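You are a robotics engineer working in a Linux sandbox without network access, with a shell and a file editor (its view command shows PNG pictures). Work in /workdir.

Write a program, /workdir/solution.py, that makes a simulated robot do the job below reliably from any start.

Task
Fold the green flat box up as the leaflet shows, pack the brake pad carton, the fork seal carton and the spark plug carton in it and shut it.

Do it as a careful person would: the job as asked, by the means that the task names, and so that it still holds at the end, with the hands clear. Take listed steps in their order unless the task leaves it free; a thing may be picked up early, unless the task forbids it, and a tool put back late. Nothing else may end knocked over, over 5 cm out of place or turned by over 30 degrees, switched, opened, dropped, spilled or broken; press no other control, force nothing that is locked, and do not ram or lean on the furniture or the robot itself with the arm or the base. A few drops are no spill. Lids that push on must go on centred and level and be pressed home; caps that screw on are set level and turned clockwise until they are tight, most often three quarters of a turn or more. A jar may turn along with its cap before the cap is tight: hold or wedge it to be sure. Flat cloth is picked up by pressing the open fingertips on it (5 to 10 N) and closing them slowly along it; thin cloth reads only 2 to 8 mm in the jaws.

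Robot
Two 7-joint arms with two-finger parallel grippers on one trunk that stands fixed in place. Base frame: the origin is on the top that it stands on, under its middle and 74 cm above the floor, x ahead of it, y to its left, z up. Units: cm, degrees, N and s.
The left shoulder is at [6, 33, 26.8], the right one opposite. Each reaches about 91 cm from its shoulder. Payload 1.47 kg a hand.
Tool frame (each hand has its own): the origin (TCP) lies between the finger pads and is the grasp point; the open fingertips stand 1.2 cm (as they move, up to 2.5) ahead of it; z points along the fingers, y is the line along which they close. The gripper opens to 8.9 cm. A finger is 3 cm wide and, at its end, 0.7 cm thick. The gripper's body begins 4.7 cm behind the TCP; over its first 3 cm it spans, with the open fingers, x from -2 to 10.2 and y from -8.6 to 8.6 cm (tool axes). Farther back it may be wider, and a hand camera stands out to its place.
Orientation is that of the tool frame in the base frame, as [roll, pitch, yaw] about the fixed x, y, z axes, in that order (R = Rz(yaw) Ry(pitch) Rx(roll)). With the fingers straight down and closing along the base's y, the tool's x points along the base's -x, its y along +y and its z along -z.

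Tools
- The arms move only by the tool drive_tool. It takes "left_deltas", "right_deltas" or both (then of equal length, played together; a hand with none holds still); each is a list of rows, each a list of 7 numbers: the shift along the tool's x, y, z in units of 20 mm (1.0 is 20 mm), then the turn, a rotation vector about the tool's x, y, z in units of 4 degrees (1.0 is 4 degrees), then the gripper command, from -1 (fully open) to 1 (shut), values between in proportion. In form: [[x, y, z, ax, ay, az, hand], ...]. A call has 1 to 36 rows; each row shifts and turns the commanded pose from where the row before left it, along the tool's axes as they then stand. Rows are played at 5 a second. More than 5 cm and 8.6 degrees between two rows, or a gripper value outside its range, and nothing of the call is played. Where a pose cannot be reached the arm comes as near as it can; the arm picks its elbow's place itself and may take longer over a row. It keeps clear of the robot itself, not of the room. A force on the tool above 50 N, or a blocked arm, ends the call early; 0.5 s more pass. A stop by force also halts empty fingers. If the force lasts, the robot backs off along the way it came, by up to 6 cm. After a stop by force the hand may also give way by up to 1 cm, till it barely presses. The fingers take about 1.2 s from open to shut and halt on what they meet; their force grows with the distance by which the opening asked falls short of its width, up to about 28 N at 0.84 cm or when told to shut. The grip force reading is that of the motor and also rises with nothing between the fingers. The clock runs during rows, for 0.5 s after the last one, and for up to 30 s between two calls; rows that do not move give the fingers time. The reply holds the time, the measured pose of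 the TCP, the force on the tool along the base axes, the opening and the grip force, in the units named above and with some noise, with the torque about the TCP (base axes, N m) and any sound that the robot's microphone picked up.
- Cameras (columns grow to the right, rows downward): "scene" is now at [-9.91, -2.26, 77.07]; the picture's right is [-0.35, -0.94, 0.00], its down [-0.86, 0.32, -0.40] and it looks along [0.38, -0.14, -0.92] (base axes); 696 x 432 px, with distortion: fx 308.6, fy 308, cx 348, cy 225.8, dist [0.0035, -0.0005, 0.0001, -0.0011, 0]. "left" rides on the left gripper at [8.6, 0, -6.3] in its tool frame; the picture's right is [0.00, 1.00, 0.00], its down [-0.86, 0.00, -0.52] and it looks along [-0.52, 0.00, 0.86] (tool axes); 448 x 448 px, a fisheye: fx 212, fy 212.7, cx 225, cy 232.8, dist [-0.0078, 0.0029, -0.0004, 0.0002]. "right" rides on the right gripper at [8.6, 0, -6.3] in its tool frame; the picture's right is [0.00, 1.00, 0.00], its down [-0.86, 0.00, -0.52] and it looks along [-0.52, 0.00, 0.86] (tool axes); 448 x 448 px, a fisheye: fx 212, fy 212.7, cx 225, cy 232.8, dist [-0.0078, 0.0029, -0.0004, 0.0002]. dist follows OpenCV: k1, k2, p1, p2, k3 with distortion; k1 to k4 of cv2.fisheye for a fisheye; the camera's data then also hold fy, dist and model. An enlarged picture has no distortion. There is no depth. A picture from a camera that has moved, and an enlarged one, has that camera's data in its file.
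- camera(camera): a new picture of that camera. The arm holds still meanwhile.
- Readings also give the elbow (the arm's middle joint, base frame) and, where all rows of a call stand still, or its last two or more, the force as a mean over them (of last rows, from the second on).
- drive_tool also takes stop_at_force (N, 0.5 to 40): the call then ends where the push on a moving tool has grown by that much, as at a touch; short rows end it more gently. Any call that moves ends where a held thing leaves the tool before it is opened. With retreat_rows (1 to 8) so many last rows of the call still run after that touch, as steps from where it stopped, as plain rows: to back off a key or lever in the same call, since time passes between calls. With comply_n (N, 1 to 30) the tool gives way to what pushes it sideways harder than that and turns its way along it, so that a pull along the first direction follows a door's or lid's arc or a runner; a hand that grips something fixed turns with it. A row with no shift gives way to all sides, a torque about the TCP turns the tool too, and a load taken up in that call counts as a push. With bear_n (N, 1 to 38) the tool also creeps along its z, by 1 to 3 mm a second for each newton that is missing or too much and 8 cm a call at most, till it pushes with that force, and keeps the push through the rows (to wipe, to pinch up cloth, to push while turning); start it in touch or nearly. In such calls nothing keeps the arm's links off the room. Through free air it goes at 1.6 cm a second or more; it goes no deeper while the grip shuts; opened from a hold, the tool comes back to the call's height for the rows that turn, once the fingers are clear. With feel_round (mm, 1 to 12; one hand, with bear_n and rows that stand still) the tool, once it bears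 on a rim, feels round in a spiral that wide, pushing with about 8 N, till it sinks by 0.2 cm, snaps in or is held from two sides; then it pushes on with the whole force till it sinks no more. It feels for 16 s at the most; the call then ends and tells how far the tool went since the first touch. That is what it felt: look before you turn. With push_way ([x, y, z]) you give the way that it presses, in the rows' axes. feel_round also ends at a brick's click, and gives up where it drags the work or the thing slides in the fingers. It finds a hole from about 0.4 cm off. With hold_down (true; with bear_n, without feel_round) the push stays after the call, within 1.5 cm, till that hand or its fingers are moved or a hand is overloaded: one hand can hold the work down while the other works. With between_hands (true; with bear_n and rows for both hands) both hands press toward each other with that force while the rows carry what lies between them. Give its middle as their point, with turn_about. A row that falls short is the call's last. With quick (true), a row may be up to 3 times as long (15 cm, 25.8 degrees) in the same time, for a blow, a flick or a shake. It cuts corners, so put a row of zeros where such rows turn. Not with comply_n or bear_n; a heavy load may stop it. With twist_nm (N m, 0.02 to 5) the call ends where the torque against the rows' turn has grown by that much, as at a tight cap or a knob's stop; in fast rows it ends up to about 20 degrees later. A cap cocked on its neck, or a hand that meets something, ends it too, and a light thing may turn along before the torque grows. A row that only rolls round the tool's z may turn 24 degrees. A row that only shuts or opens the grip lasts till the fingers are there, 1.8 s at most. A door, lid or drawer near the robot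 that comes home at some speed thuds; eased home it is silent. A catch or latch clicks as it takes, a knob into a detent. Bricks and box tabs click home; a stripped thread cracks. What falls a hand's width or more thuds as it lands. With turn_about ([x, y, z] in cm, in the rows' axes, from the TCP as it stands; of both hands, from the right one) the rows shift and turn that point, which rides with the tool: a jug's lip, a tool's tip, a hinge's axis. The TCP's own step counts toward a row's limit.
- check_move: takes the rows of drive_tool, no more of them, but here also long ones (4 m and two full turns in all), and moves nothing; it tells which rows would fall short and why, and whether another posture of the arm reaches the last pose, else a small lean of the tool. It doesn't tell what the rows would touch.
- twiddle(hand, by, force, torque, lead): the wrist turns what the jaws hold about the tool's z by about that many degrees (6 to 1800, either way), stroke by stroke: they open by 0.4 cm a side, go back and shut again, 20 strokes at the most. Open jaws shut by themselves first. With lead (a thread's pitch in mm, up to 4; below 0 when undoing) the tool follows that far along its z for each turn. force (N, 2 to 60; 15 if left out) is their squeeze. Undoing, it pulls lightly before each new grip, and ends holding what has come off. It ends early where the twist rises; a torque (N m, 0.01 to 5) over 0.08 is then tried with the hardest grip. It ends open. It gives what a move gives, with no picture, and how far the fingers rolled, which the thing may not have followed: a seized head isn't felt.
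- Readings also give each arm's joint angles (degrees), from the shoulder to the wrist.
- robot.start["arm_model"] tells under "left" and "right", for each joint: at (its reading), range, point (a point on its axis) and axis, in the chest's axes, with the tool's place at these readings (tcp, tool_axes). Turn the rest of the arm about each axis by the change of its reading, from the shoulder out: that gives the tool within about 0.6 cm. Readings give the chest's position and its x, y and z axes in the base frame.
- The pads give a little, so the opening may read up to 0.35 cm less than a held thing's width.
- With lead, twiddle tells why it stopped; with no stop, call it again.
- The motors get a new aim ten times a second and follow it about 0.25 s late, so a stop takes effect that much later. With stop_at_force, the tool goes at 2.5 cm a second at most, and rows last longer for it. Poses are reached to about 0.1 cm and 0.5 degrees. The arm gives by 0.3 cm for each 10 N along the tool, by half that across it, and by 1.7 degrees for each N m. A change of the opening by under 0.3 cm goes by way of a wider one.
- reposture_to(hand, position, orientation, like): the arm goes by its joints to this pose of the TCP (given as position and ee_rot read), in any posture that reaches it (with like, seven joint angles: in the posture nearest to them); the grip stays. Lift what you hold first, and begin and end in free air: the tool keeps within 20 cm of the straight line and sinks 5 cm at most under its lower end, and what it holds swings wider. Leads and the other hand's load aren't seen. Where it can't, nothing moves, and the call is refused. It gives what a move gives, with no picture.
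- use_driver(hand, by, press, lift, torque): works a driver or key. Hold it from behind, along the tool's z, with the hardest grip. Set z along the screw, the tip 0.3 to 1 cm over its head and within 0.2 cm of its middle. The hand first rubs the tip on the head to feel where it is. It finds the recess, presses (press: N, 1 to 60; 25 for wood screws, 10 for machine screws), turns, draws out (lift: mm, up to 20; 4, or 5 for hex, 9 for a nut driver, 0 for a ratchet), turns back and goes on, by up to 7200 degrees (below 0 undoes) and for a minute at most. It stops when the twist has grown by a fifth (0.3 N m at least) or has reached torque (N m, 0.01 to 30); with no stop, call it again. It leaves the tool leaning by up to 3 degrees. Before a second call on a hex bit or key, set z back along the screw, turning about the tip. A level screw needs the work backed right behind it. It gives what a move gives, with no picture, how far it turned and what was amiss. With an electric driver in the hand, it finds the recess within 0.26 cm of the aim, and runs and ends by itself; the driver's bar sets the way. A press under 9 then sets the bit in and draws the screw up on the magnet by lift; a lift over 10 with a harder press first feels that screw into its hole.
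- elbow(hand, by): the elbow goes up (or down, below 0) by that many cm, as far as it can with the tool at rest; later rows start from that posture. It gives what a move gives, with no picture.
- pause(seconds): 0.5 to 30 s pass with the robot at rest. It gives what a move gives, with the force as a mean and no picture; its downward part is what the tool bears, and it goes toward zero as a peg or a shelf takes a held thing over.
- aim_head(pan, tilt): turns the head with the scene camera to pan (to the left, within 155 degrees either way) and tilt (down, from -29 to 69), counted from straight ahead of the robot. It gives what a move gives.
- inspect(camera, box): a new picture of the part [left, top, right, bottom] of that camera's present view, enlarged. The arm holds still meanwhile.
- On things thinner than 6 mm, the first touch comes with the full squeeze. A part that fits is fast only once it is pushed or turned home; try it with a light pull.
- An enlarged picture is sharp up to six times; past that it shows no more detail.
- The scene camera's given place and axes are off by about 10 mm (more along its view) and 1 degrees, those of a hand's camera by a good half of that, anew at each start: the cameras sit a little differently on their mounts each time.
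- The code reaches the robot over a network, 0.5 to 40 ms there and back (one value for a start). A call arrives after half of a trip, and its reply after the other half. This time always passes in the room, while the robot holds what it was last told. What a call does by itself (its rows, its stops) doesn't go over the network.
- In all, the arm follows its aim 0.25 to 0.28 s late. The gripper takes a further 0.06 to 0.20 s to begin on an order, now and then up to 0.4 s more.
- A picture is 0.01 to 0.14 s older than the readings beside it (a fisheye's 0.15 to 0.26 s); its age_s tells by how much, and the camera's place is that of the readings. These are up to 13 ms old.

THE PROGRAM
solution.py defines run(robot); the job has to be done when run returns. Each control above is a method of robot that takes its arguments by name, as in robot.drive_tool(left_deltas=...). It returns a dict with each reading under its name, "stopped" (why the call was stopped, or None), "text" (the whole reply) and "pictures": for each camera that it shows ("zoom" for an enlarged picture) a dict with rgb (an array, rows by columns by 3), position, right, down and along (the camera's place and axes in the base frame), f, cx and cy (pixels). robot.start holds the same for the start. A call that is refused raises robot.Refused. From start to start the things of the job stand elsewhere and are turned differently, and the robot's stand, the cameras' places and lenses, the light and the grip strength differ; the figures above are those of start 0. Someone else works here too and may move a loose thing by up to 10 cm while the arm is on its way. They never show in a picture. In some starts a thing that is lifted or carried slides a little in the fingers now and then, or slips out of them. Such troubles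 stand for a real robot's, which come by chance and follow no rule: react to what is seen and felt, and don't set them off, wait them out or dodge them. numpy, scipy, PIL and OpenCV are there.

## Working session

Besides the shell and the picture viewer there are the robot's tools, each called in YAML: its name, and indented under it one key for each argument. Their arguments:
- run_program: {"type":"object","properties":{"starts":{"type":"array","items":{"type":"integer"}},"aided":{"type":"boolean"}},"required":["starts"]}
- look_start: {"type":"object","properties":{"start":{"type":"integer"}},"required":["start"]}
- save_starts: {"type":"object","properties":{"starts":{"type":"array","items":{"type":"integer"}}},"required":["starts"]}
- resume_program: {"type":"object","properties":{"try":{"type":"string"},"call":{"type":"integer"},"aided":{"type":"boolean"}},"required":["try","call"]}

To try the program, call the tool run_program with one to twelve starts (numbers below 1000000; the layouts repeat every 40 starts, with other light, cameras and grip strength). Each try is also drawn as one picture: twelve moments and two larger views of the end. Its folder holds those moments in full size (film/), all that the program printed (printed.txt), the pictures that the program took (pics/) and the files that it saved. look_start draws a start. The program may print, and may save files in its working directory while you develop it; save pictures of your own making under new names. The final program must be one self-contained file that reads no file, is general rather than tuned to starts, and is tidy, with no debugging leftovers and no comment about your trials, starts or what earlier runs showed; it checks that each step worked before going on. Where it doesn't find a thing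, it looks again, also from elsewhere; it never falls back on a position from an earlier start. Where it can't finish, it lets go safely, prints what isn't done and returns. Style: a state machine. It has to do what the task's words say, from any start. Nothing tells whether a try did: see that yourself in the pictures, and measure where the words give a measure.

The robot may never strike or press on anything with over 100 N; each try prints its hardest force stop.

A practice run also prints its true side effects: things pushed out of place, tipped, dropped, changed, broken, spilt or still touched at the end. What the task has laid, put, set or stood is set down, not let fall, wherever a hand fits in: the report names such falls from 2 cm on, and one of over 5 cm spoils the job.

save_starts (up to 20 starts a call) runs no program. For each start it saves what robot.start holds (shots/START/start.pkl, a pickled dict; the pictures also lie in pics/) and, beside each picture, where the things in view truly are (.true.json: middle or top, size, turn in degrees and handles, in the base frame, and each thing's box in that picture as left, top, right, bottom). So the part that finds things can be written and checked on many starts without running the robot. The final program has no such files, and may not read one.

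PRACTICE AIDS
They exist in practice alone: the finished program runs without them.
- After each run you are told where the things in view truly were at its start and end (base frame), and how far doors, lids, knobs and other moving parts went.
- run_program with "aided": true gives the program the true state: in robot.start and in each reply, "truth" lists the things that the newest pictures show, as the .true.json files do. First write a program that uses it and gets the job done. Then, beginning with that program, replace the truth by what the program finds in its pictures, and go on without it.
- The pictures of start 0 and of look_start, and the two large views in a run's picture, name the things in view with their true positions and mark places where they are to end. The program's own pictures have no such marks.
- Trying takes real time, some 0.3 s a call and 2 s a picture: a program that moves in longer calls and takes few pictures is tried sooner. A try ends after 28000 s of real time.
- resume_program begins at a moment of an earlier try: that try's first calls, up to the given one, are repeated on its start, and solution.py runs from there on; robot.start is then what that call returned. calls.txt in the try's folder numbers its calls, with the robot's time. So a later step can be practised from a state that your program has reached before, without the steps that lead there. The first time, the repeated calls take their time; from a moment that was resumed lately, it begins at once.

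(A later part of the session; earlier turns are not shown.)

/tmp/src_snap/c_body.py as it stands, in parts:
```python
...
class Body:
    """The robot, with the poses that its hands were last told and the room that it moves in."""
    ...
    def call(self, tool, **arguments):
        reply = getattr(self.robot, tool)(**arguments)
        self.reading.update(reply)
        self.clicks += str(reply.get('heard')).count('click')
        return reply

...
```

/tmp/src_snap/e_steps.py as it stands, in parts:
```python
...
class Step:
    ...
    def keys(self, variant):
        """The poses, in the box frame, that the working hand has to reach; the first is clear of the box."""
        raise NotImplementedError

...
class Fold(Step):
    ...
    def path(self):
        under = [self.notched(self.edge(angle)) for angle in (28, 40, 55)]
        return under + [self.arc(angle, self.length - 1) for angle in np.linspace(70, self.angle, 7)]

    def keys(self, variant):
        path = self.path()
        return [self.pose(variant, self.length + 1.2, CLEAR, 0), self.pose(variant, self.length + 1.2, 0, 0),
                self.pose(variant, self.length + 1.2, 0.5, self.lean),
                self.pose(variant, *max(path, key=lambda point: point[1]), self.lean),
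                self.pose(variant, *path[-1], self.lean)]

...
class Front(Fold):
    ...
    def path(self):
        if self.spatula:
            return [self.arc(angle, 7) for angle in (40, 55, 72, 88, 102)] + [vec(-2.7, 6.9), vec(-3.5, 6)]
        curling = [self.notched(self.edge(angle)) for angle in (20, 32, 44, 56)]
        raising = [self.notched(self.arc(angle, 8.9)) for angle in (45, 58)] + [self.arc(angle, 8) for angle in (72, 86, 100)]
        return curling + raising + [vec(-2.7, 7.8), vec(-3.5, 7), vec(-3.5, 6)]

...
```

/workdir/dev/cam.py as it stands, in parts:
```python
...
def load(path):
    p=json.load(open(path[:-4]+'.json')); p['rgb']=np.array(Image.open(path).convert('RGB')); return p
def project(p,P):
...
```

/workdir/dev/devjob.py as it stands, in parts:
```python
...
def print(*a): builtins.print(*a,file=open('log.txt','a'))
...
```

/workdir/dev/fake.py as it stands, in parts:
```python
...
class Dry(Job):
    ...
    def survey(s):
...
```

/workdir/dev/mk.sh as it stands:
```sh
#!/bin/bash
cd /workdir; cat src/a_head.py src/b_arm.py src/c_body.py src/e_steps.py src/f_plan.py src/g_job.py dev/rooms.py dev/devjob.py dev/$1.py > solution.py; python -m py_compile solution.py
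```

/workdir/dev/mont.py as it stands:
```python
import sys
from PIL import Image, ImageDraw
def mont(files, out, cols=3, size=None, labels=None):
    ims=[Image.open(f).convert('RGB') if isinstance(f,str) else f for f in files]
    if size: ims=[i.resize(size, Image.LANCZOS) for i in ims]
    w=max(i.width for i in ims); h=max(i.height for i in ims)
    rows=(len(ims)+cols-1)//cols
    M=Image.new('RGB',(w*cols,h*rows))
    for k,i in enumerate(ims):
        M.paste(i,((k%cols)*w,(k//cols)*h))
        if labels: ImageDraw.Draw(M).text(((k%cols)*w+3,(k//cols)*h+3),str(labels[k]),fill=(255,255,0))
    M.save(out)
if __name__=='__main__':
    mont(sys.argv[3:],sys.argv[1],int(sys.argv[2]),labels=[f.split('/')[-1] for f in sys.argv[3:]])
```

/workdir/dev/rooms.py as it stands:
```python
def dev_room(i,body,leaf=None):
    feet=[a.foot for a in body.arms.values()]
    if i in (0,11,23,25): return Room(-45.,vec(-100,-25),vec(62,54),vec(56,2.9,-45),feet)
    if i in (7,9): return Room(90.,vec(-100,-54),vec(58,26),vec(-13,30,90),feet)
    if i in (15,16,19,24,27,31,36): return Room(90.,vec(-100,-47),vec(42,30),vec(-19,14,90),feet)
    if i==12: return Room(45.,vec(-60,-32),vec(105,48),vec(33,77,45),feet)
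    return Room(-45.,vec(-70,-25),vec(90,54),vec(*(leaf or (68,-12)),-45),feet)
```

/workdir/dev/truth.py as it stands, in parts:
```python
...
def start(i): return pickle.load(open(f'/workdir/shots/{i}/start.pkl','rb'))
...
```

```bash
cd /workdir; for s in 88 128 33 113 153; do echo "=== $s $(head -1 runs/061_start$s/log.txt)"; awk '/== fold front wall/{f=1} f{print} /== .* lid wing/{if(f)exit}' runs/061_start$s/log.txt | grep -v "scoop\| roll \| edge \|held thing\| up t" | sed 's/H\[[^]]*\]//' | cut -c1-120; done
```

```text
=== 88 ticket 0
t385 #259 == fold front wall [ 33.1 -30.1 -12. ]
 prised t415 r tip[-0.1 -16.8 4.7] F[-0 -5 2]  | d[0.2 -0.4] FW=4 IW=15 WT=37
 first t418 r tip[-0.1 -20.1 4.8] F[-1 -0 0]  | d[0.2 -0.4] FW=0 IW=-1 WT=13
 prised t431 r tip[ 0.1 -15.8 4.7] F[1 -4 1]  | d[0.2 -0.2] FW=8 IW=12 WT=58
 set t435 r tip[ 0 -20 0.7] F[-0 0 0]  | d[0.2 -0.2] FW=0 IW=0 WT=26
 felt 160 5.6 t445 r tip[0.2 -5.3 6 ] F[1 1 7]  | d[0.3 -0.3] FW=90 IW=12 LFE=98 LS=84 RFE=94 WT=64
 shut t450 r tip[0.2 -4.7 2.5] F[-1 2 6]  | d[0.3 -0.3] FW=88 IW=37 LFE=90 LS=90 RFE=90 RS=90 WT=98
 released t452 r tip[ 0 -10 11.3] F[-0 0 0]  | d[0.2 -0.4] FW=49 IW=15 LFE=85 LS=86 RFE=85 RS=87 WT=54
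 pinched t467 r tip[0.2 -7.5 1.6] F[-1 3 13]  w2.1 | d[0.2 -0.2] FW=89 IW=67 LFE=90 RFE=90 WT=93
 pinched t470 r tip[0.2 -7.5 1.6] F[-2 3 12]  w2.1 | d[0.2 -0.2] 
 left False 0 t474 r tip[0 -7.8 10.8] F[-1 0 1]  w3.5 | d[0.2 -0.4] FW=52 IW=39 LFE=85 LS=86 RFE=85 RS=87 WT=56
 pinched t494 r tip[0.2 -7.8 1.4] F[-2 2 6]  w1.6 | d[0.3 -0.3] FW=89 IW=94 WT=76
 pinched t497 r tip[0.2 -8 1.4] F[0 -3 5]  w1.2 | d[0.3 -0.3] IW=106 WT=70
 left False 0 t501 r tip[0.1 -7.8 11.1] F[1 0 -1]  w3.0 | d[0.3 -0.3] IW=102 WT=77
   TEXT heard: click, click
 pinched t516 r tip[0.1 -8 1.1] F[-0 -6 2]  w1.0 | d[0.3 -0.1] WT=82
 dragged t518 r tip[0.1 -8 1.1] F[-7 -5 18]  w1.0 | d[0.3 -0.1] 
 left True 2 t522 r tip[0 -7.8 11.1] F[1 0 0]  w3.0 | d[0.3 -0.1] IW=97
 top True 2 t528 r tip[0.1 -7.7 5 ] F[-12 -1 26]  | d[0.3 -0.1] IW=90 WT=89
t530 #369 == fold left lid wing [ 33.1 -30.  -12. ]
=== 128 ticket 1
t373 #249 == fold front wall [ 33.3 -30.1 -12. ]
 prised t406 r tip[-0.1 -16.8 4.8] F[-1 -6 4]  | d[0.2 -0.1] FW=7 IW=14 WT=33
 first t409 r tip[-0.1 -20.2 4.7] F[-0 1 1]  | d[0.2 -0.1] FW=0 IW=-1 WT=10
 prised t422 r tip[-0.2 -15.9 4.7] F[1 -4 2]  | d[0.3 0.2] FW=6 IW=12 WT=56
 set t427 r tip[ 0.1 -16.6 3 ] F[-1 -0 -0]  w7.0 | d[0.3 0.1] FW=0 IW=0 WT=25
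 again t441 r tip[-0.1 -17.3 4.1] F[-0 0 -0]  | d[0.3 0.1] FW=32 IW=1 LFE=83 RFE=82 WT=26
 felt 160 3.6 t446 r tip[0.1 -5.6 6.2] F[0 -3 3]  | d[0.3 0.1] FW=92 IW=9 LFE=104 RFE=105 RS=82 WT=56
 shut t451 r tip[0.1 -4.8 3 ] F[-1 3 8]  | d[0.3 0.1] IW=34 LFE=91 LS=90 RFE=91 RS=90 WT=99
 released t454 r tip[ 0 -10.1 11.5] F[1 -0 0]  | d[0.3 -0 ] FW=50 IW=14 LFE=84 LS=87 RFE=85 RS=87 WT=53
 pinched t468 r tip[0.4 -7.5 1.4] F[-2 4 12]  w2.0 | d[0.2 -0.2] FW=89 IW=77 LFE=90 RFE=90 WT=86
 pinched t471 r tip[0.4 -7.7 1.4] F[0 1 8]  w1.7 | d[0.2 -0.2] IW=90 WT=78
 left False 0 t475 r tip[-0 -7.7 11.2] F[-0 1 0]  w3.2 | d[0.2 -0.2] FW=52 IW=48 LFE=85 LS=87 RFE=85 RS=87 WT=56
 pinched t490 r tip[0.2 -7.6 1.2] F[-3 -0 7]  w1.4 | d[0.5 0.1] IW=102 LFE=90 RFE=90 WT=71
 pinched t493 r tip[0.2 -7.8 1.2] F[2 -3 6]  w1.0 | d[0.5 0.1] IW=108
 dragged t494 r tip[0.2 -7.8 1.1] F[-7 -1 21]  w1.0 | d[0.5 0.1] IW=107 WT=74
 left True 0 t498 r tip[-0.1 -7.7 10.9] F[-1 -0 -1]  w3.0 | d[0.4 0.1] IW=102 WT=77
   TEXT heard: click, click
 top True 2 t502 r tip[0.1 -7.9 5.1] F[-7 -1 23]  | d[0.4 0.1] IW=97 WT=82
t504 #350 == fold left lid wing [ 33.2 -30.1 -12. ]
=== 33 ticket 3
t373 #236 == fold front wall [ 45.2 -32.8  65. ]
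 prised t410 r tip[-0.1 -16.9 4.7] F[-1 -6 3]  | d[-0.1 -0.4] FW=4 IW=14 WT=38
 first t412 r tip[ 0.1 -20.2 4.7] F[1 0 0]  | d[-0.1 -0.4] FW=0 IW=-1 WT=13
 prised t425 r tip[ 0.1 -15.8 4.7] F[1 -3 1]  | d[-0.1 -0.4] FW=7 IW=12 WT=62
 set t430 r tip[ 0.3 -16.6 3.3] F[-0 -0 -0]  w7.0 | d[-0.1 -0.4] FW=0 IW=0 WT=28
 again t445 r tip[-0.1 -17.9 4.2] F[0 -0 -0]  | d[-0.1 -0.4] FW=33 IW=1 LFE=84 RFE=83 WT=29
 felt 160 6.4 t450 r tip[-0.1 -5.6 6.2] F[-1 -5 5]  | d[-0.1 -0.4] FW=92 IW=13 LFE=100 RFE=99 WT=57
 shut t455 r tip[0.1 -4.6 2.6] F[0 1 4]  | d[-0 -0.4] IW=32 LFE=92 LS=90 RBE=93 RFE=92 RS=90 WT=97
 released t458 r tip[0.1 -9.7 11.4] F[0 -1 -1]  | d[-0 -0.4] FW=51 IW=15 LFE=85 LS=87 RBE=90 RFE=85 RS=87 WT=49
 pinched t486 r tip[0.2 -7.6 1.7] F[-1 8 11]  w2.1 | d[-0.1 -0.3] FW=89 IW=66 WT=94
 pinched t488 r tip[0.2 -7.6 1.7] F[1 7 10]  w2.1 | d[-0.1 -0.3] IW=68
 left False 0 t492 r tip[-0 -7.8 11 ] F[-1 -0 0]  w3.6 | d[-0.1 -0.3] FW=52 IW=38 LFE=85 LS=87 RFE=85 RS=87 WT=57
 pinched t509 r tip[0.3 -7.7 1.5] F[-2 6 9]  w1.9 | d[-0.1 -0.3] FW=89 IW=80 RFE=90 WT=85
 pinched t511 r tip[0.2 -7.7 1.5] F[-0 5 8]  w1.9 | d[-0.1 -0.3] IW=82
 left False 0 t515 r tip[0.3 -8 11.2] F[-0 -0 -0]  w3.3 | d[-0.1 -0.4] FW=52 IW=46 LFE=85 LS=87 RFE=85 RS=87 WT=57
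 pinched t539 r tip[0 -7.9 1.5] F[1 -1 5]  w1.0 | d[-0 -0.1] IW=109 LFE=90 RFE=90 WT=71
 dragged t540 r tip[0 -8 1.4] F[-3 6 21]  w1.0 | d[-0 -0.1] IW=104 WT=76
 left True 0 t544 r tip[-0.3 -7.8 11 ] F[-1 0 -0]  w3.0 | d[-0 -0.1] IW=101 WT=78
   TEXT heard: click, click
 top True 2 t550 r tip[-0.1 -8 5.1] F[-3 8 23]  | d[-0 -0.1] IW=97 WT=82
t553 #371 == slide left lid wing [ 45.2 -32.8  65. ]
=== 113 ticket 2
t404 #261 == fold front wall [ 45.  -32.7  65. ]
 prised t433 r tip[-0.3 -16.6 4.7] F[-1 -6 4]  | d[0.1 -0.3] FW=3 IW=15 WT=43
 first t435 r tip[-0.1 -20 4.7] F[-0 0 -0]  | d[0.1 -0.3] FW=1 IW=-1 WT=16
 prised t447 r tip[-0.1 -15.4 4.6] F[0 -4 2]  | d[0.1 -0.3] FW=9 IW=12 WT=64
 set t452 r tip[-0 -20.1 0.7] F[-0 -0 -0]  | d[0.1 -0.3] FW=0 IW=0 WT=30
 felt 160 4.9 t461 r tip[0 -5.2 6 ] F[-1 2 5]  | d[0.2 -0.4] FW=84 IW=12 LFE=93 LS=85 RFE=89 RS=85 WT=73
 shut t466 r tip[0.1 -4.6 2.5] F[0 1 4]  | d[0.2 -0.4] FW=86 IW=50 LFE=89 LS=90 RS=90 WT=85
 released t470 r tip[0 -9.8 11.2] F[-0 0 -0]  | d[0.2 -0.4] FW=46 IW=23 LFE=83 LS=85 RFE=86 WT=46
 pinched t489 r tip[0.1 -7.6 1.5] F[-1 4 8]  w2.1 | d[0.1 -0.3] FW=89 IW=66 WT=94
 pinched t492 r tip[0.1 -7.6 1.5] F[-1 5 7]  w2.1 | d[0.1 -0.3] IW=68
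 left False 0 t496 r tip[0 -7.9 11.1] F[-0 -0 -0]  w3.6 | d[0.2 -0.4] FW=52 IW=38 LFE=84 LS=85 RFE=87 WT=55
 pinched t518 r tip[0 -7.6 1.4] F[0 7 11]  w1.8 | d[0.2 -0.1] FW=89 IW=84 WT=82
 pinched t520 r tip[0 -7.6 1.4] F[-0 6 8]  w1.8 | d[0.1 -0.2] IW=87 WT=80
 left False 0 t524 r tip[-0.1 -7.8 11.1] F[0 1 0]  w3.2 | d[0.1 -0.3] FW=52 IW=50 LFE=84 LS=85 RFE=87 WT=55
 pinched t542 r tip[0.1 -8 1.1] F[1 -4 2]  w0.9 | d[0.2 -0.1] IW=109 LFE=90 WT=72
   TEXT heard: click, click
 dragged t544 r tip[0 -8 1.1] F[-3 4 19]  w0.9 | d[0.2 -0.1] IW=100 WT=80
 left True 2 t548 r tip[-0.1 -7.7 11.1] F[0 0 -0]  w3.0 | d[0.2 -0.1] 
 top True 2 t554 r tip[0.1 -8.1 5.1] F[-3 7 26]  | d[0.2 -0.1] IW=96 WT=82
t556 #381 == slide left lid wing [ 44.9 -32.7  65. ]
=== 153 ticket 0
t519 #399 == fold front wall [ 44.9 -32.7  65. ]
 lost 48 t555 r tip[ 0.1 -16.3 4.4] F[1 -1 -0]  | d[0.2 -0.4] WT=15
 first t558 r tip[ 0.1 -20.1 4.3] F[0 -0 -0]  | d[0.2 -0.5] 
 prised t571 r tip[-0.1 -15.7 4.6] F[1 -4 1]  | d[0.2 -0.4] FW=8 IW=12 WT=63
 set t575 r tip[ 0.1 -20.3 0.6] F[-0 1 1]  | d[0.2 -0.4] FW=-0 IW=0 WT=28
 felt 160 4.7 t585 r tip[-0.2 -4.9 6 ] F[-2 1 4]  | d[0.2 -0.4] FW=91 IW=12 LFE=99 LS=85 RBE=82 RFE=99 RS=85 WT=66
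 shut t589 r tip[-0.1 -4.4 2.6] F[-1 1 5]  | d[0.2 -0.5] FW=89 IW=37 LFE=92 LS=90 RFE=91 RS=89 WT=93
 released t592 r tip[-0.1 -9.6 11.1] F[0 1 1]  | d[0.2 -0.5] FW=50 IW=15 LFE=84 LS=85 RBE=84 RFE=86 WT=48
 pinched t611 r tip[0 -7.6 1.4] F[-0 6 8]  w2.0 | d[0.2 -0.2] FW=89 IW=74 WT=89
 pinched t613 r tip[0 -7.6 1.4] F[0 4 10]  w1.9 | d[0.2 -0.2] IW=79 WT=85
 left False 0 t617 r tip[-0.2 -7.7 11 ] F[1 -0 1]  w3.5 | d[0.2 -0.2] FW=52 IW=46 LFE=84 LS=85 RFE=87 WT=55
 pinched t638 r tip[0.1 -7.8 1.5] F[-2 -1 6]  w1.5 | d[0.2 -0.1] IW=98 LFE=90 WT=74
 pinched t640 r tip[0.1 -8 1.6] F[-2 -1 6]  w1.0 | d[0.2 -0.1] IW=108 WT=72
 dragged t641 r tip[0.1 -8 1.6] F[-5 3 19]  w1.0 | d[0.2 -0.2] 
 left True 0 t645 r tip[0.2 -7.5 11.3] F[-1 0 0]  w3.0 | d[0.2 -0.2] IW=103 WT=76
   TEXT heard: click, click
 top True 2 t652 r tip[0 -8 5.1] F[-2 9 26]  | d[0.2 -0.2] IW=97 WT=82
t654 #502 == slide left lid wing [ 44.9 -32.7  65. ]
```

```bash
cd /workdir; head -1 runs/061_start73/log.txt; awk '/== fold right front ear/{f=1} f{print}' runs/061_start73/log.txt | grep -v "scoop\| roll \|held thing\| up t" | cut -c1-140 | head -50
```

```text
ticket 1
t310 #233 == fold right front ear [ 37.1 -44.  -75. ]
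 held t324 r tip[6.3 -6.2 1.2] F[0 -7 3] H[-0 4 10] | d[0.4 2 ] RFE=94 RS=94
 left t326 r tip[ 7.7 -10.9 8.8] F[-1 -0 1] H[0 4 10] | d[0.4 2 ] RFE=53 RS=90
t327 #244 == slide left front ear [ 37.1 -44.  -75. ]
t350 #255 == fold left front ear [ 45.3 -32.9  65. ]
 held t375 r tip[-6.5 -6.1 1.6] F[1 -0 -0] H[-1 0 9] | d[0 0] LFE=146
 left t377 r tip[-8 -11 9] F[-1 0 0] H[-0 -0 8] | d[0 0] LFE=84
t378 #272 == fold left back ear [ 45.3 -32.9  65. ]
 held t391 r tip[-6.5 6.1 1.3] F[0 1 0] H[0 0 8] | d[0 0] LBE=142 LS=84
 left t393 r tip[-7.8 11.5 8.6] F[-1 -0 -0] H[-1 -1 8] | d[0 0] LBE=82
t394 #280 == fold right back ear [ 45.3 -32.9  65. ]
 held t420 l tip[6.8 5.9 1.7] F[-1 0 -0] H[0 0 12] | d[0 0] RBE=152 RS=84
 left t422 l tip[8 10.9 9.3] F[0 0 0] H[-0 1 11] | d[0 0] RBE=88
t423 #298 == fold front wall [ 45.3 -32.8  65. ]
 edge t443 r tip[-0.2 -19 0 ] F[ 1 -11 2] H[0 4 16] | d[-0.1 -0.2] 
 prised t450 r tip[-0.3 -16.8 4.6] F[0 -7 3] H[1 4 17] | d[-0.1 -0.2] FW=4 IW=15 WT=37
 first t453 r tip[-0.2 -19.9 4.5] F[0 0 -0] H[1 4 16] | d[-0.1 -0.2] FW=0 IW=-1 WT=13
 edge t459 r tip[-0.1 -19.6 0.5] F[ 1 -10 3] H[0 5 17] | d[-0.2 -0.1] IW=2 WT=16
 prised t467 r tip[-0.1 -15.6 4.7] F[0 -4 2] H[0 5 16] | d[-0.2 -0.1] FW=7 IW=12 WT=61
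 set t472 r tip[ 0 -16.5 3.4] F[0 -0 -1] H[-0 4 16] w7.0 | d[-0.2 -0.1] FW=0 IW=0 WT=28
 again t487 r tip[ 0.2 -17.6 4.4] F[-1 0 1] H[-4 1 16] | d[-0.1 -0.2] 
 felt 160 0.1 t493 r tip[-0.2 -5.4 5.7] F[-0 -0 -0] H[-3 2 17] | d[-0.1 -0.2] WT=42
 edge t504 r tip[-0.1 -17.6 0.5] F[1 -5 6] H[-2 2 16] | d[-0.1 -0.2] FW=-0 IW=3 WT=58
 first t506 r tip[-0.1 -20.2 0.6] F[0 -1 -0] H[-3 2 16] | d[-0.1 -0.2] FW=4 IW=1 WT=42
 edge t514 r tip[ 0 -17.4 0.5] F[0 -4 6] H[-3 2 16] | d[-0.1 -0.2] FW=-0 IW=3 WT=60
 set t519 r tip[ 0.3 -16.5 3.3] F[0 -0 0] H[-2 2 16] w7.0 | d[-0.1 -0.2] FW=4 IW=1 WT=42
 again t533 r tip[-0 -17.9 4.1] F[-1 0 0] H[-2 2 16] | d[-0.1 -0.2] 
 felt 160 0.1 t539 r tip[-0.2 -5.4 5.9] F[-0 -0 -1] H[-1 3 16] | d[-0.1 -0.2] 
 edge t550 r tip[-0.2 -17.3 0.5] F[1 -4 7] H[-2 1 15] | d[-0 -0.1] FW=-0 IW=4 RS=81 WT=65
 first t552 r tip[-0.1 -20.1 0.5] F[1 -1 1] H[-2 2 16] | d[-0 -0.1] FW=4 IW=1 WT=45
 edge t561 r tip[-0.1 -17.3 0.5] F[-2 -5 7] H[-2 1 15] | d[-0 -0.1] FW=-0 IW=4 WT=64
 lost 14 t564 r tip[-0.1 -15.7 1.7] F[-0 -1 1] H[-2 2 15] | d[-0 -0.1] FW=8 WT=72
 edge t574 r tip[-0 -17.3 0.3] F[0 -3 5] H[-2 2 16] | d[-0 -0.1] FW=-0 WT=68
 first t577 r tip[ 0 -20.1 0.6] F[-1 -0 -0] H[-1 1 15] | d[-0 -0.1] FW=5 IW=1 WT=45
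 edge t585 r tip[-0.1 -17.4 0.4] F[-0 -4 7] H[-1 1 15] | d[-0 -0.1] FW=-0 IW=4 WT=63
 set t590 r tip[-0.1 -16.7 3 ] F[-0 1 0] H[-2 1 16] w7.0 | d[-0 -0.1] FW=4 IW=1 WT=45
 again t604 r tip[ 0.1 -17.7 4.3] F[0 0 -0] H[-2 1 15] | d[-0 -0.1] 
 felt 160 -0.1 t610 r tip[-0.1 -5.1 5.9] F[-1 1 -0] H[-2 1 15] | d[-0 -0.1] 
fold: the front wall did not come off the table
t614 #455 == fold front wall [ 45.4 -32.7  64. ]
 edge t638 r tip[-0.2 -17.1 0.5] F[-3 -5 6] H[2 4 15] | d[-0.1 -0.3] FW=-0 IW=4 WT=69
 first t640 r tip[-0.1 -20 0.5] F[1 -0 -1] H[2 4 15] | d[-0.1 -0.3] FW=4 IW=1 WT=46
 edge t650 r tip[-0.1 -17.2 0.6] F[1 -4 7] H[2 3 15] | d[-0.1 -0.3] FW=-0 IW=4 WT=66
 set t655 r tip[ 0.2 -16.4 3.1] F[0 -1 0] H[1 3 15] w7.0 | d[-0.1 -0.3] FW=4 IW=1 WT=46
 again t669 r tip[-0.2 -17.8 4.3] F[0 -0 -1] H[0 2 15] | d[-0.2 -0.3] 
 felt 160 0.1 t674 r tip[-0.1 -5.4 5.9] F[-0 1 0] H[0 3 15] | d[-0.2 -0.3] 
 edge t687 r tip[ 0.1 -17.4 0.5] F[0 -4 8] H[0 2 16] | d[-0.2 -0.3] FW=-0 IW=4 WT=67
 first t689 r tip[ 0.1 -20 0.6] F[0 0 1] H[1 2 14] | d[-0.2 -0.3] FW=4 IW=1 WT=46
 edge t698 r tip[-0.1 -17.3 0.5] F[-0 -5 7] H[0 2 15] | d[-0.2 -0.3] FW=-0 IW=4 WT=66
 set t703 r tip[-0 -16.7 3.2] F[1 0 -1] H[-0 2 15] w7.0 | d[-0.2 -0.3] FW=4 IW=1 WT=46
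```

```bash
cd /workdir; for s in 8 113; do echo "=== $s"; awk '/== fold lid \[/{f=1} f{print}' runs/061_start$s/log.txt | cut -c1-140; done; echo; echo 153; grep -n "STOP\|^[a-z_]*:\|==" runs/061_start153/log.txt | head -24 | cut -c1-120; sed -n 20,32p runs/061_start8/log.txt | cut -c1-140; grep -h "TEXT" runs/061*/log.txt | sort | uniq -c
```

```text
=== 8
t808 #556 == fold lid [  33.1  -20.8 -122. ]
 pinched t834 r tip[-9.4 20.6 1.4] F[-0 0 -0] H[1 1 14] w0.3 | d[-0 0] LLW=90
 wall t840 r tip[-9.3 15.5 10.2] F[-0 4 -4] H[1 0 15] w0.3 | d[-0 -0.1] LBE=87 L=-9 RBE=86
 let go t844 r tip[-9.3 15.2 16.7] F[1 1 0] H[1 0 14] w3.2 | d[0.1 -0.1] BW=17 LBE=84 L=-1 RBE=83
 on wall[-0.1 -6.8 5.6] t851 r tip[-9.3 15.2 16.7] F[0 -0 -1] H[-3 -3 12] w3.2 | d[-0.1 -0.3] 
 raised t860 r tip[0.2 11.5 17.3] F[1 1 0] H[-3 -3 11] | d[-0.1 -0.3] BW=76 L=10
 135 t863 r tip[-0.1 4.8 9.5] F[0 1 2] H[-3 -3 12] | d[-0.1 -0.3] BW=90 LBE=90 L=43 RBE=90
 157 t868 r tip[-0.1 5.8 6.3] F[-0 -0 4] H[-0 0 1] | d[-0.1 -0.3] L=64
 on wall[0 -6.8 5.3] t873 r tip[-0.1 6 6.4] F[1 2 4] H[-4 -7 14] | d[-0.1 -0.3] LF=96
 tucked t873 r tip[-0.1 6 6.4] F[1 2 4] H[-4 -7 14] | d[-0.1 -0.3] 
 159 t875 r tip[-0.1 4.7 7.1] F[1 9 6] H[-4 -6 13] | d[-0.1 -0.3] L=61
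 162 t876 r tip[-0.1 3.4 7 ] F[1 5 4] H[-4 -6 14] | d[-0.1 -0.3] L=68 LF=105
 165 t877 r tip[-0.1 2.7 6.9] F[1 5 5] H[-3 -6 13] | d[-0.1 -0.3] L=71 LF=108
 168 t878 r tip[-0.1 2.1 6.6] F[0 3 4] H[-3 -6 14] | d[-0.1 -0.3] L=75 LF=110
 171 t879 r tip[-0.1 2 6.5] F[0 3 8] H[-4 -5 13] | d[-0.1 -0.3] 
 173 t879 r tip[-0.1 2 6.4] F[2 3 10] H[-4 -5 12] | d[-0.1 -0.3] L=77
 entered t879 r tip[-0.1 2 6.4] F[2 3 10] H[-4 -5 12] | d[-0.1 -0.3] 
 alone t881 r tip[-0.1 1.8 6.1] F[-0 2 2] H[1 0 -0] | d[-0.1 -0.3] L=82 LF=96
 pressed t887 r tip[-0 -1.3 5.1] F[3 -1 12] H[-1 -0 -0] | d[-0.1 -0.4] L=93 LF=87
 up 1 t892 r tip[-0.1 -1.3 5.6] F[-1 0 0] H[-0 0 -0] | d[-0.1 -0.3] 
 up 4 t894 r tip[-0.1 -1.3 8.7] F[0 -0 -0] H[0 -0 -1] | d[-0.1 -0.3] 
 later t915 r tip[-0.1 -1.3 8.7] F[0 -1 -0] H[0 0 -0] | d[-0.1 -0.3] 
t916 #622 == finish lid [  33.3  -20.8 -122. ]
=== 113
t810 #552 == fold lid [ 39.3 -23.8 175. ]
 pinched t828 r tip[-9.2 20.4 1.5] F[2 -1 1] H[0 -0 13] w0.3 | d[-0 0.1] LLW=90
 wall t834 r tip[-9.4 15.5 10.5] F[-1 3 -5] H[2 -2 15] w0.3 | d[-0.1 -0 ] t2 BW=50 LBE=86 L=-7
 let go t838 r tip[-9.2 15.4 17 ] F[-1 0 -0] H[0 1 13] w3.2 | d[-0.1 0.1] BW=15 LBE=84 L=-2
 on wall[-0.1 -7.1 5.4] t845 r tip[-9.2 15.4 17 ] F[0 -1 0] H[4 -4 14] w3.2 | d[-0.1 0.1] 
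 raised t854 r tip[-0.1 11.6 17.3] F[0 1 0] H[4 -4 12] | d[-0.1 0.1] BW=77 L=10 RBE=89
 135 t856 r tip[-0 4.7 9.7] F[-1 1 2] H[3 -4 13] | d[-0.1 0.1] BW=90 LBE=90 L=44
 157 t861 r tip[-0.1 5.7 6.5] F[-1 -0 4] H[0 -1 -0] | d[-0.1 0.1] L=65
 on wall[-0 -6.7 5.2] t866 r tip[-0.1 5.8 6.5] F[-1 2 4] H[4 -8 12] | d[-0.1 0.1] LF=97
 tucked t866 r tip[-0.1 5.8 6.5] F[-1 2 4] H[4 -8 12] | d[-0.1 0.1] 
 159 t867 r tip[-0.2 4.3 7 ] F[0 6 3] H[3 -7 12] | d[-0.1 0.1] LF=100
 162 t869 r tip[-0.2 3.2 7 ] F[0 4 4] H[3 -7 12] | d[-0.1 0.1] L=70 LF=103
 165 t870 r tip[-0.2 2.6 6.8] F[-0 4 3] H[4 -7 12] | d[-0.1 0.1] L=73 LF=106
 168 t870 r tip[-0.2 2 6.7] F[-0 3 4] H[3 -6 12] | d[-0.1 0.1] L=75
 171 t871 r tip[-0.2 1.9 6.5] F[-1 5 6] H[4 -7 12] | d[-0.1 0.1] L=77
 173 t872 r tip[-0.2 1.9 6.4] F[2 4 8] H[4 -7 12] | d[-0.1 0.1] L=79 LF=108
 entered t872 r tip[-0.2 1.9 6.4] F[2 4 8] H[4 -7 12] | d[-0.1 0.1] 
 alone t874 r tip[-0.1 1.7 6.1] F[-1 2 2] H[0 0 -1] | d[-0.1 0.1] L=82 LF=96
 pressed t880 r tip[-0.1 -1.4 5.1] F[4 -1 11] H[0 -0 -0] | d[-0.1 0.1] BW=88 L=95 LF=85
 up 1 t884 r tip[-0.1 -1.4 5.7] F[0 -1 -0] H[1 -0 -0] | d[-0.2 0.1] 
 up 4 t886 r tip[-0.1 -1.5 8.7] F[0 0 0] H[-1 1 0] | d[-0.2 0.1] 
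 later t907 r tip[-0.1 -1.5 8.7] F[-0 -0 -0] H[0 -0 -0] | d[-0.2 0.1] 
t908 #613 == finish lid [ 39.3 -24.1 175. ]

153
2:t0 #0 == clear_way left side [ 48.3 -64.9 -75. ]
3:   STOP row 8 (right hand): the force on the tool changed by as much as was asked;
4:t28 #16 == clear_way left side [ 48.3 -64.9 -75. ]
5:   STOP row 9 (right hand): the force on the tool changed by as much as was asked;
6:t49 #30 == clear_way left side [ 48.3 -64.9 -75. ]
7:t75 #45 == slide left side [ 48.3 -64.9 -75. ]
8:t100 #65 == slide left side [ 39.1 -46.4 -75. ]
9:t110 #75 == calibrate left side [ 37.  -43.2 -74. ]
10:t136 #95 == fold left side [ 37.  -43.2 -74. ]
14:   STOP row 3 (right hand): the force on the tool passed its limit at 50 N (the re
15:fold: stopped in row 3 (right hand): the force on the tool passed its limit at 50 N (the readings are from after the 
16:t182 #133 == fold left side [ 37.2 -43.8 -74. ]
18:   STOP row 3 (right hand): the force on the tool passed its limit at 50 N (the re
19:fold: stopped in row 3 (right hand): the force on the tool passed its limit at 50 N (the readings are from after the 
20:t207 #163 == fold left side [ 37.3 -44.  -73. ]
29:fold: the left side did not come off the table
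30:t275 #228 == slide left side [ 37.7 -45.  -72. ]
31:t290 #242 == fold left side [ 36.6 -42.6 -72. ]
40:t353 #293 == fold right side [ 36.6 -42.6 -72. ]
47:t402 #329 == fold right front ear [ 36.5 -42.8 -72. ]
50:t420 #342 == slide left front ear [ 36.5 -42.8 -72. ]
51:t444 #354 == fold left front ear [ 44.9 -32.7  65. ]
54:t474 #373 == fold left back ear [ 44.9 -32.7  65. ]
57:t490 #381 == fold right back ear [ 44.9 -32.7  65. ]
 edge t228 l tip[-15.1 0.2 0.1] F[-11 -2 3] H[4 -0 16] | d[-0.1 -0 ] 
 prised t234 l tip[-13.4 0.3 3.5] F[-10 -0 3] H[5 -1 16] | d[-0 0] LS=47
 set t238 l tip[-16.4 -0 0.5] F[0 -1 0] H[6 -0 15] | d[-0 0] LS=19
 felt 152 9.6 t245 l tip[-7.3 0.1 2.2] F[-9 -3 6] H[6 1 15] | d[0.1 0 ] LBE=-16 LFE=-16 LS=142
   STOP row 2 (right hand): the force on the tool passed its limit at 50 N (the re
fold: stopped in row 2 (right hand): the force on the tool passed its limit at 50 N (the readings are from after the stop); the commanded po
t250 #173 == fold left side [  38.9  -40.2 -102. ]
 edge t271 l tip[-12.8 0.1 0.1] F[-2 0 4] H[5 0 13] | d[-0.1 0.2] LBE=-5 LFE=-5 LS=84
 set t275 l tip[-15.9 -0.1 0.7] F[-1 0 -1] H[4 -0 14] | d[-0.1 0.2] LS=77
 felt 152 10.4 t282 l tip[-7.1 0.1 2.3] F[-7 -4 7] H[4 0 14] | d[-0.1 0.2] LBE=-23 LFE=-23 LS=145
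 held t289 l tip[-7 0.1 2.1] F[-8 -4 8] H[4 1 14] | d[-0.1 0.2] LBE=-32 LFE=-32 LS=148
 left t291 l tip[-13.3 0 9 ] F[0 -0 0] H[4 1 13] | d[-0.1 0.2] LBE=-14 LFE=-14 LS=87
t292 #206 == fold left front ear [  38.9  -40.2 -102. ]
      7    TEXT heard: click, click
```

```bash
cd /workdir; sed -n 8,62p runs/061_start153/log.txt | cut -c1-135; echo; awk '/== fold left side/{f=1} f{print} /right front ear/{exit}' runs/061_start73/log.txt | cut -c1-140
```

```text
t100 #65 == slide left side [ 39.1 -46.4 -75. ]
t110 #75 == calibrate left side [ 37.  -43.2 -74. ]
t136 #95 == fold left side [ 37.  -43.2 -74. ]
 edge t162 l tip[-15 0 0.1] F[-10 1 4] H[4 0 12] | d[0 0] 
 lost 25 t166 l tip[-13.7 -0 2.3] F[-1 -0 -0] H[5 -1 13] | d[0.3 0 ] 
 edge t175 l tip[-14.8 0.3 0 ] F[-10 0 4] H[6 0 12] | d[0.2 0 ] 
   STOP row 3 (right hand): the force on the tool passed its limit at 50 N (the re
fold: stopped in row 3 (right hand): the force on the tool passed its limit at 50 N (the readings are from after the stop); the command
t182 #133 == fold left side [ 37.2 -43.8 -74. ]
 edge t202 l tip[-15.1 0 0 ] F[-10 0 2] H[4 -2 16] | d[-0.1 0 ] 
   STOP row 3 (right hand): the force on the tool passed its limit at 50 N (the re
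fold: stopped in row 3 (right hand): the force on the tool passed its limit at 50 N (the readings are from after the stop); the command
t207 #163 == fold left side [ 37.3 -44.  -73. ]
 edge t227 l tip[-15.1 0.3 0.1] F[-11 -0 5] H[2 -0 14] | d[0 0] 
 lost 25 t231 l tip[-13.7 0.2 2.1] F[1 -0 2] H[5 -0 12] | d[0.4 0.1] 
 edge t240 l tip[-14.6 0.1 0.1] F[-9 0 2] H[4 -1 12] | d[0.4 0.1] 
 lost 16 t242 l tip[-13.6 -0 1.6] F[-1 0 0] H[5 -1 13] | d[0.7 0.1] 
 edge t253 l tip[-14.4 0.1 0.1] F[-10 1 3] H[4 -1 12] | d[0.6 0.1] 
 lost 25 t256 l tip[-13 0 2.2] F[-0 -1 -0] H[5 1 11] | d[1 0.1] 
 edge t267 l tip[-14.1 0 0.1] F[-10 0 3] H[5 -0 13] | d[1 0.1] 
 lost 16 t269 l tip[-13.1 0 1.8] F[-0 -0 0] H[4 -1 13] | d[1.2 0.2] 
fold: the left side did not come off the table
t275 #228 == slide left side [ 37.7 -45.  -72. ]
t290 #242 == fold left side [ 36.6 -42.6 -72. ]
 edge t312 l tip[-15 -0.1 0.1] F[-9 -0 3] H[4 2 14] | d[0 0] 
 lost 25 t316 l tip[-13.7 -0.1 2.2] F[0 -0 -0] H[5 1 13] | d[0.4 -0 ] 
 edge t327 l tip[-14.7 0.1 0.1] F[-10 1 2] H[5 0 13] | d[0.4 -0 ] 
 prised t332 l tip[-12.7 0.1 3.7] F[-9 -2 5] H[8 1 13] | d[0.5 -0.1] LS=51
 set t336 l tip[-16.4 0 0.5] F[1 0 -1] H[6 1 14] | d[0.4 -0 ] LS=21
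 felt 152 8.1 t344 l tip[-7.1 -0.1 2.3] F[-7 0 6] H[4 0 13] | d[0.4 -0 ] LBE=-11 LFE=-11 LS=140
 held t350 l tip[-6.9 -0.1 2.1] F[-7 -1 8] H[4 0 14] | d[0.4 -0 ] LBE=-20 LFE=-20 LS=143
 left t352 l tip[-13.1 -0 8.9] F[0 0 1] H[4 -0 14] | d[0.4 -0 ] LBE=-7 LFE=-7 LS=84
t353 #293 == fold right side [ 36.6 -42.6 -72. ]
 edge t375 r tip[15.6 -0.1 0 ] F[10 -1 4] H[-5 -1 16] | d[0.5 0 ] 
 prised t381 r tip[13.9 -0 3.5] F[9 -1 4] H[-6 -1 16] | d[0.5 0 ] RS=47
 set t384 r tip[16.3 0.2 0.7] F[1 0 -0] H[-6 -1 16] | d[0.5 0 ] RS=19
 felt 152 10.4 t392 r tip[7.5 -0.1 2.4] F[3 -2 10] H[-5 -1 16] | d[0.5 0 ] RBE=-17 RFE=-17 RS=142
 held t398 r tip[7.1 -0.1 1.8] F[8 -2 6] H[-5 -0 16] | d[0.5 0 ] RBE=-55 RFE=-55 RS=154
 left t401 r tip[13 -0.2 8.9] F[-0 1 -0] H[-6 -0 15] | d[0.5 0 ] RBE=-25 RFE=-25 RS=89
t402 #329 == fold right front ear [ 36.5 -42.8 -72. ]
 held t417 r tip[6.4 -6.1 1.5] F[0 -1 -1] H[2 1 9] | d[0.5 0 ] RFE=138
 left t420 r tip[ 7.7 -10.8 9.2] F[1 0 -0] H[1 1 10] | d[0.5 0 ] RFE=79 RS=85
t420 #342 == slide left front ear [ 36.5 -42.8 -72. ]
t444 #354 == fold left front ear [ 44.9 -32.7  65. ]
 held t471 r tip[-6.5 -5.9 1.4] F[1 -1 0] H[-1 -1 9] | d[-0 -0.1] LFE=147 LS=81 RS=90
 left t473 r tip[-8 -10.9 8.8] F[-1 1 0] H[-1 0 9] | d[-0 -0.1] LFE=84
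t474 #373 == fold left back ear [ 44.9 -32.7  65. ]
 held t487 r tip[-6.3 6 1.5] F[0 0 0] H[-1 -0 10] | d[-0 -0.1] LBE=139 LS=83
 left t489 r tip[-8 11.2 8.8] F[-0 0 -2] H[-0 0 9] | d[-0 -0.1] LBE=80
t490 #381 == fold right back ear [ 44.9 -32.7  65. ]
 held t516 l tip[6.4 6.2 1.5] F[-1 0 0] H[2 0 9] | d[0 0] RBE=143 RS=87
 left t518 l tip[7.5 11.2 8.9] F[-0 -1 -0] H[1 1 9] | d[0 0] RBE=82
t519 #399 == fold front wall [ 44.9 -32.7  65. ]
 edge t546 r tip[-0 -19.2 0.1] F[0 -9 3] H[2 5 16] | d[0.2 -0.5] RBE=84 RS=89
 lost 48 t555 r tip[ 0.1 -16.3 4.4] F[1 -1 -0] H[2 6 17] | d[0.2 -0.4] WT=15

t135 #96 == fold left side [ 36.7 -42.9 -75. ]
 edge t161 l tip[-15 0.1 0.1] F[-11 1 4] H[3 -0 13] | d[0 0.1] 
 lost 25 t165 l tip[-13.7 0.1 2.3] F[-1 -0 0] H[4 1 12] | d[0.3 0.1] 
 edge t177 l tip[-14.7 0.2 0 ] F[-9 0 4] H[4 1 13] | d[0.3 0.1] 
 lost 16 t179 l tip[-13.8 0.1 1.6] F[0 1 -0] H[5 -0 12] | d[0.5 0.1] 
 edge t190 l tip[-14.5 0.1 0.1] F[-12 -2 4] H[4 0 12] | d[0.5 0.1] 
 lost 25 t194 l tip[-13.2 0.2 2.2] F[-0 1 -0] H[5 1 11] | d[0.8 0.1] 
 edge t206 l tip[-14.1 0.1 0.1] F[-10 1 4] H[5 0 12] | d[0.9 0.2] 
 lost 16 t208 l tip[-13.1 0.1 1.4] F[-1 -0 -0] H[5 -0 12] | d[1.2 0.2] 
fold: the left side did not come off the table
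t214 #165 == fold left side [ 37.1 -43.9 -75. ]
 edge t235 l tip[-15 0 0] F[-11 -0 4] H[5 0 15] | d[0 0] 
 prised t241 l tip[-13.2 0.1 3.5] F[-10 1 5] H[7 1 11] | d[0.2 -0.1] LS=48
 set t244 l tip[-16.2 0.1 0.6] F[-0 0 1] H[5 -0 14] | d[0.1 -0 ] LS=20
 felt 152 11.0 t252 l tip[-7.3 -0.1 2 ] F[-10 1 7] H[6 0 14] | d[0.1 -0 ] LBE=-18 LFE=-18 LS=143
 held t258 l tip[-6.9 -0.1 2 ] F[-11 -1 6] H[5 -1 14] | d[0.3 0 ] LBE=-28 LFE=-28 LS=146
 left t260 l tip[-13.2 -0.2 8.7] F[0 0 0] H[6 -0 14] | d[0.3 0 ] LBE=-12 LFE=-12 LS=86
t261 #201 == fold right side [ 37.1 -43.9 -75. ]
 edge t284 r tip[15.7 0.1 0.1] F[10 2 1] H[-5 -0 15] | d[0.7 0 ] LS=83
 prised t289 r tip[13.9 0.1 3.7] F[8 -3 5] H[-6 -1 14] | d[0.6 -0.1] RS=50
 set t293 r tip[16.1 0 0.9] F[0 0 -0] H[-5 -1 15] | d[0.7 0 ] RS=21
 felt 152 11.7 t300 r tip[7.7 -0 2.2] F[9 -1 8] H[-4 -0 15] | d[0.7 0 ] RBE=-22 RFE=-22 RS=144
 held t307 r tip[7.2 0.1 1.8] F[7 -1 6] H[-4 0 15] | d[0.6 0 ] RBE=-59 RFE=-59 RS=155
 left t309 r tip[13.1 -0 8.7] F[-0 -0 1] H[-5 -0 14] | d[0.6 0 ] RBE=-28 RFE=-28 RS=90
t310 #233 == fold right front ear [ 37.1 -44.  -75. ]
```

```bash
cd /workdir; cat > /tmp/v1.py <<'E'
import pickle,sys; sys.path.insert(0,'/workdir/dev')
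import numpy as np, cv2
from PIL import Image
from mont import mont
from cam import *
ims=[]
L=[0,23,1,5,7,9,16,31,12]
for i in L:
    pics,T,st=pickle.load(open(f'runs/060_start{i}/survey.pkl','rb'))
    res=0.5; xs=np.arange(-110,130,res); ys=np.arange(130,-130,-res); X,Y=np.meshgrid(xs,ys); P=np.stack([X,Y,0*X],-1)
    best=np.full(X.shape,-9.); out=np.zeros(X.shape+(3,),'u1')
    for p in pics:
        if p['name']!='scene': continue
        uv,ok=project(p,P); h,w=p['rgb'].shape[:2]
        m=np.minimum(np.minimum(uv[...,0],w-uv[...,0]),np.minimum(uv[...,1],h-uv[...,1])); m[~ok]=-9
        im=cv2.remap(p['rgb'],uv[...,0].astype('f4'),uv[...,1].astype('f4'),cv2.INTER_LINEAR); k=(m>best)&(m>0); out[k]=im[k]; best[k]=m[k]
    ims.append(Image.fromarray(out))
mont(ims,'view/a.png',3,labels=L)
E
python /tmp/v1.py
```

```text
(no output)
```

View /workdir/view/a.png

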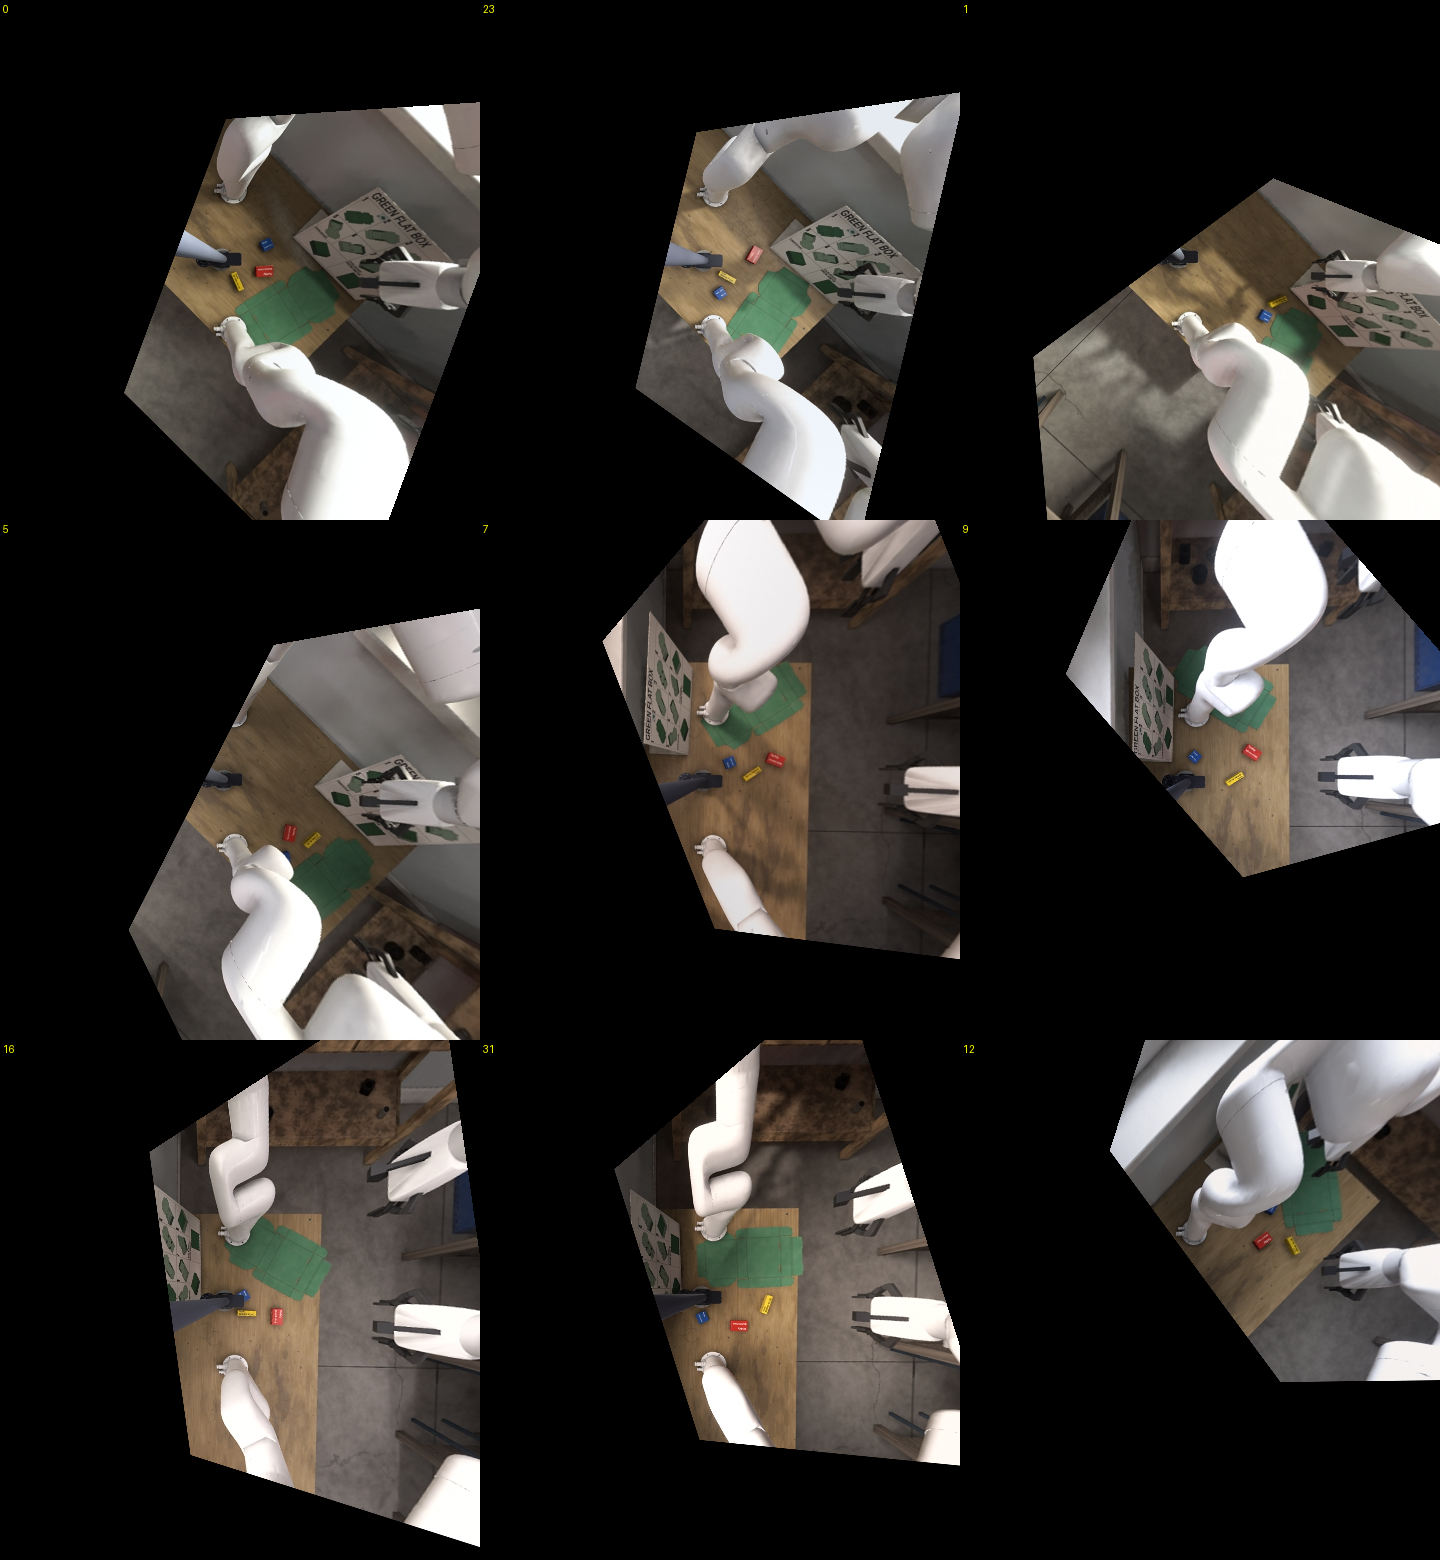

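```bash
cd /workdir; cat runs/060_start0/log.txt; ls runs/060_start0 runs/060_start0/pics; cat runs/060_start0/calls.txt | head; python - <<'E'
import pickle
pics,T,st=pickle.load(open('runs/060_start0/survey.pkl','rb'))
print([(p['name'],p['rgb'].shape) for p in pics]); print(pics[0].keys()); print(st.keys())
E
```

```text
[] 2.4
[] 4.4
[] 6.5
[] 8.6
runs/060_start0:
calls.txt
film
film.png
log.txt
pics
printed.txt
solution.py
survey.pkl

runs/060_start0/pics:
000_left.json
000_left.png
000_right.json
000_right.png
000_scene.json
000_scene.png
1 2.4 s aim_head
2 4.4 s aim_head
3 6.5 s aim_head
4 8.6 s aim_head
[('scene', (432, 696, 3)), ('right', (448, 448, 3)), ('left', (448, 448, 3))]
dict_keys(['position', 'right', 'down', 'along', 'f', 'cx', 'cy', 'fy', 'dist', 'model', 'age_s', 'rgb', 'name'])
dict_keys(['stopped', 'text', 'clock', 'left_position', 'left_ee_rot', 'left_force', 'left_torque', 'left_gripper_width', 'left_finger_force', 'left_joint angles', 'left_elbow', 'right_position', 'right_ee_rot', 'right_force', 'right_torque', 'right_gripper_width', 'right_finger_force', 'right_joint angles', 'right_elbow', 'chest position', 'chest axes', 'head pan, tilt', 'arm_model'])
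```

```bash
cd /workdir; cat > dev/g3.py <<'E'
def run(robot):
    import pickle
    b=Body(robot); pics=[dict(p,name=n) for n,p in robot.start['pictures'].items()]; T={t['name']:t for t in robot.start['truth']}
    for pan in (-90,0,90):
        b.call('aim_head',pan=pan,tilt=60); b.call('pause',seconds=.5); r=b.call('camera',camera='scene'); pics+=[dict(p,name=n) for n,p in r['pictures'].items()]; T.update({t['name']:t for t in r['truth']})
    pickle.dump((pics,T,{k:v for k,v in robot.start.items() if k not in('pictures','truth')}),open('survey.pkl','wb'))
    b.call('aim_head',pan=150,tilt=-25)
E
dev/mk.sh g3; cat /tmp/dry1.log | tail -1 | cut -c1-250
```

```text
start 12 [64. 49.  6.] chart 106s: f:l[18. -6.] s:l[ 12. -18.] b:r[12. 12.] ->[39. 15.  6.]. LS. RS. LFE. RFE. ->[  45.   33. -154.] LBE. RBE. FW. RLW. ->[ 36.  21. -64.] LLW. LF C f:l s:l b:r L. | done 12 robot 697s calls 317 cpu 141s []
```

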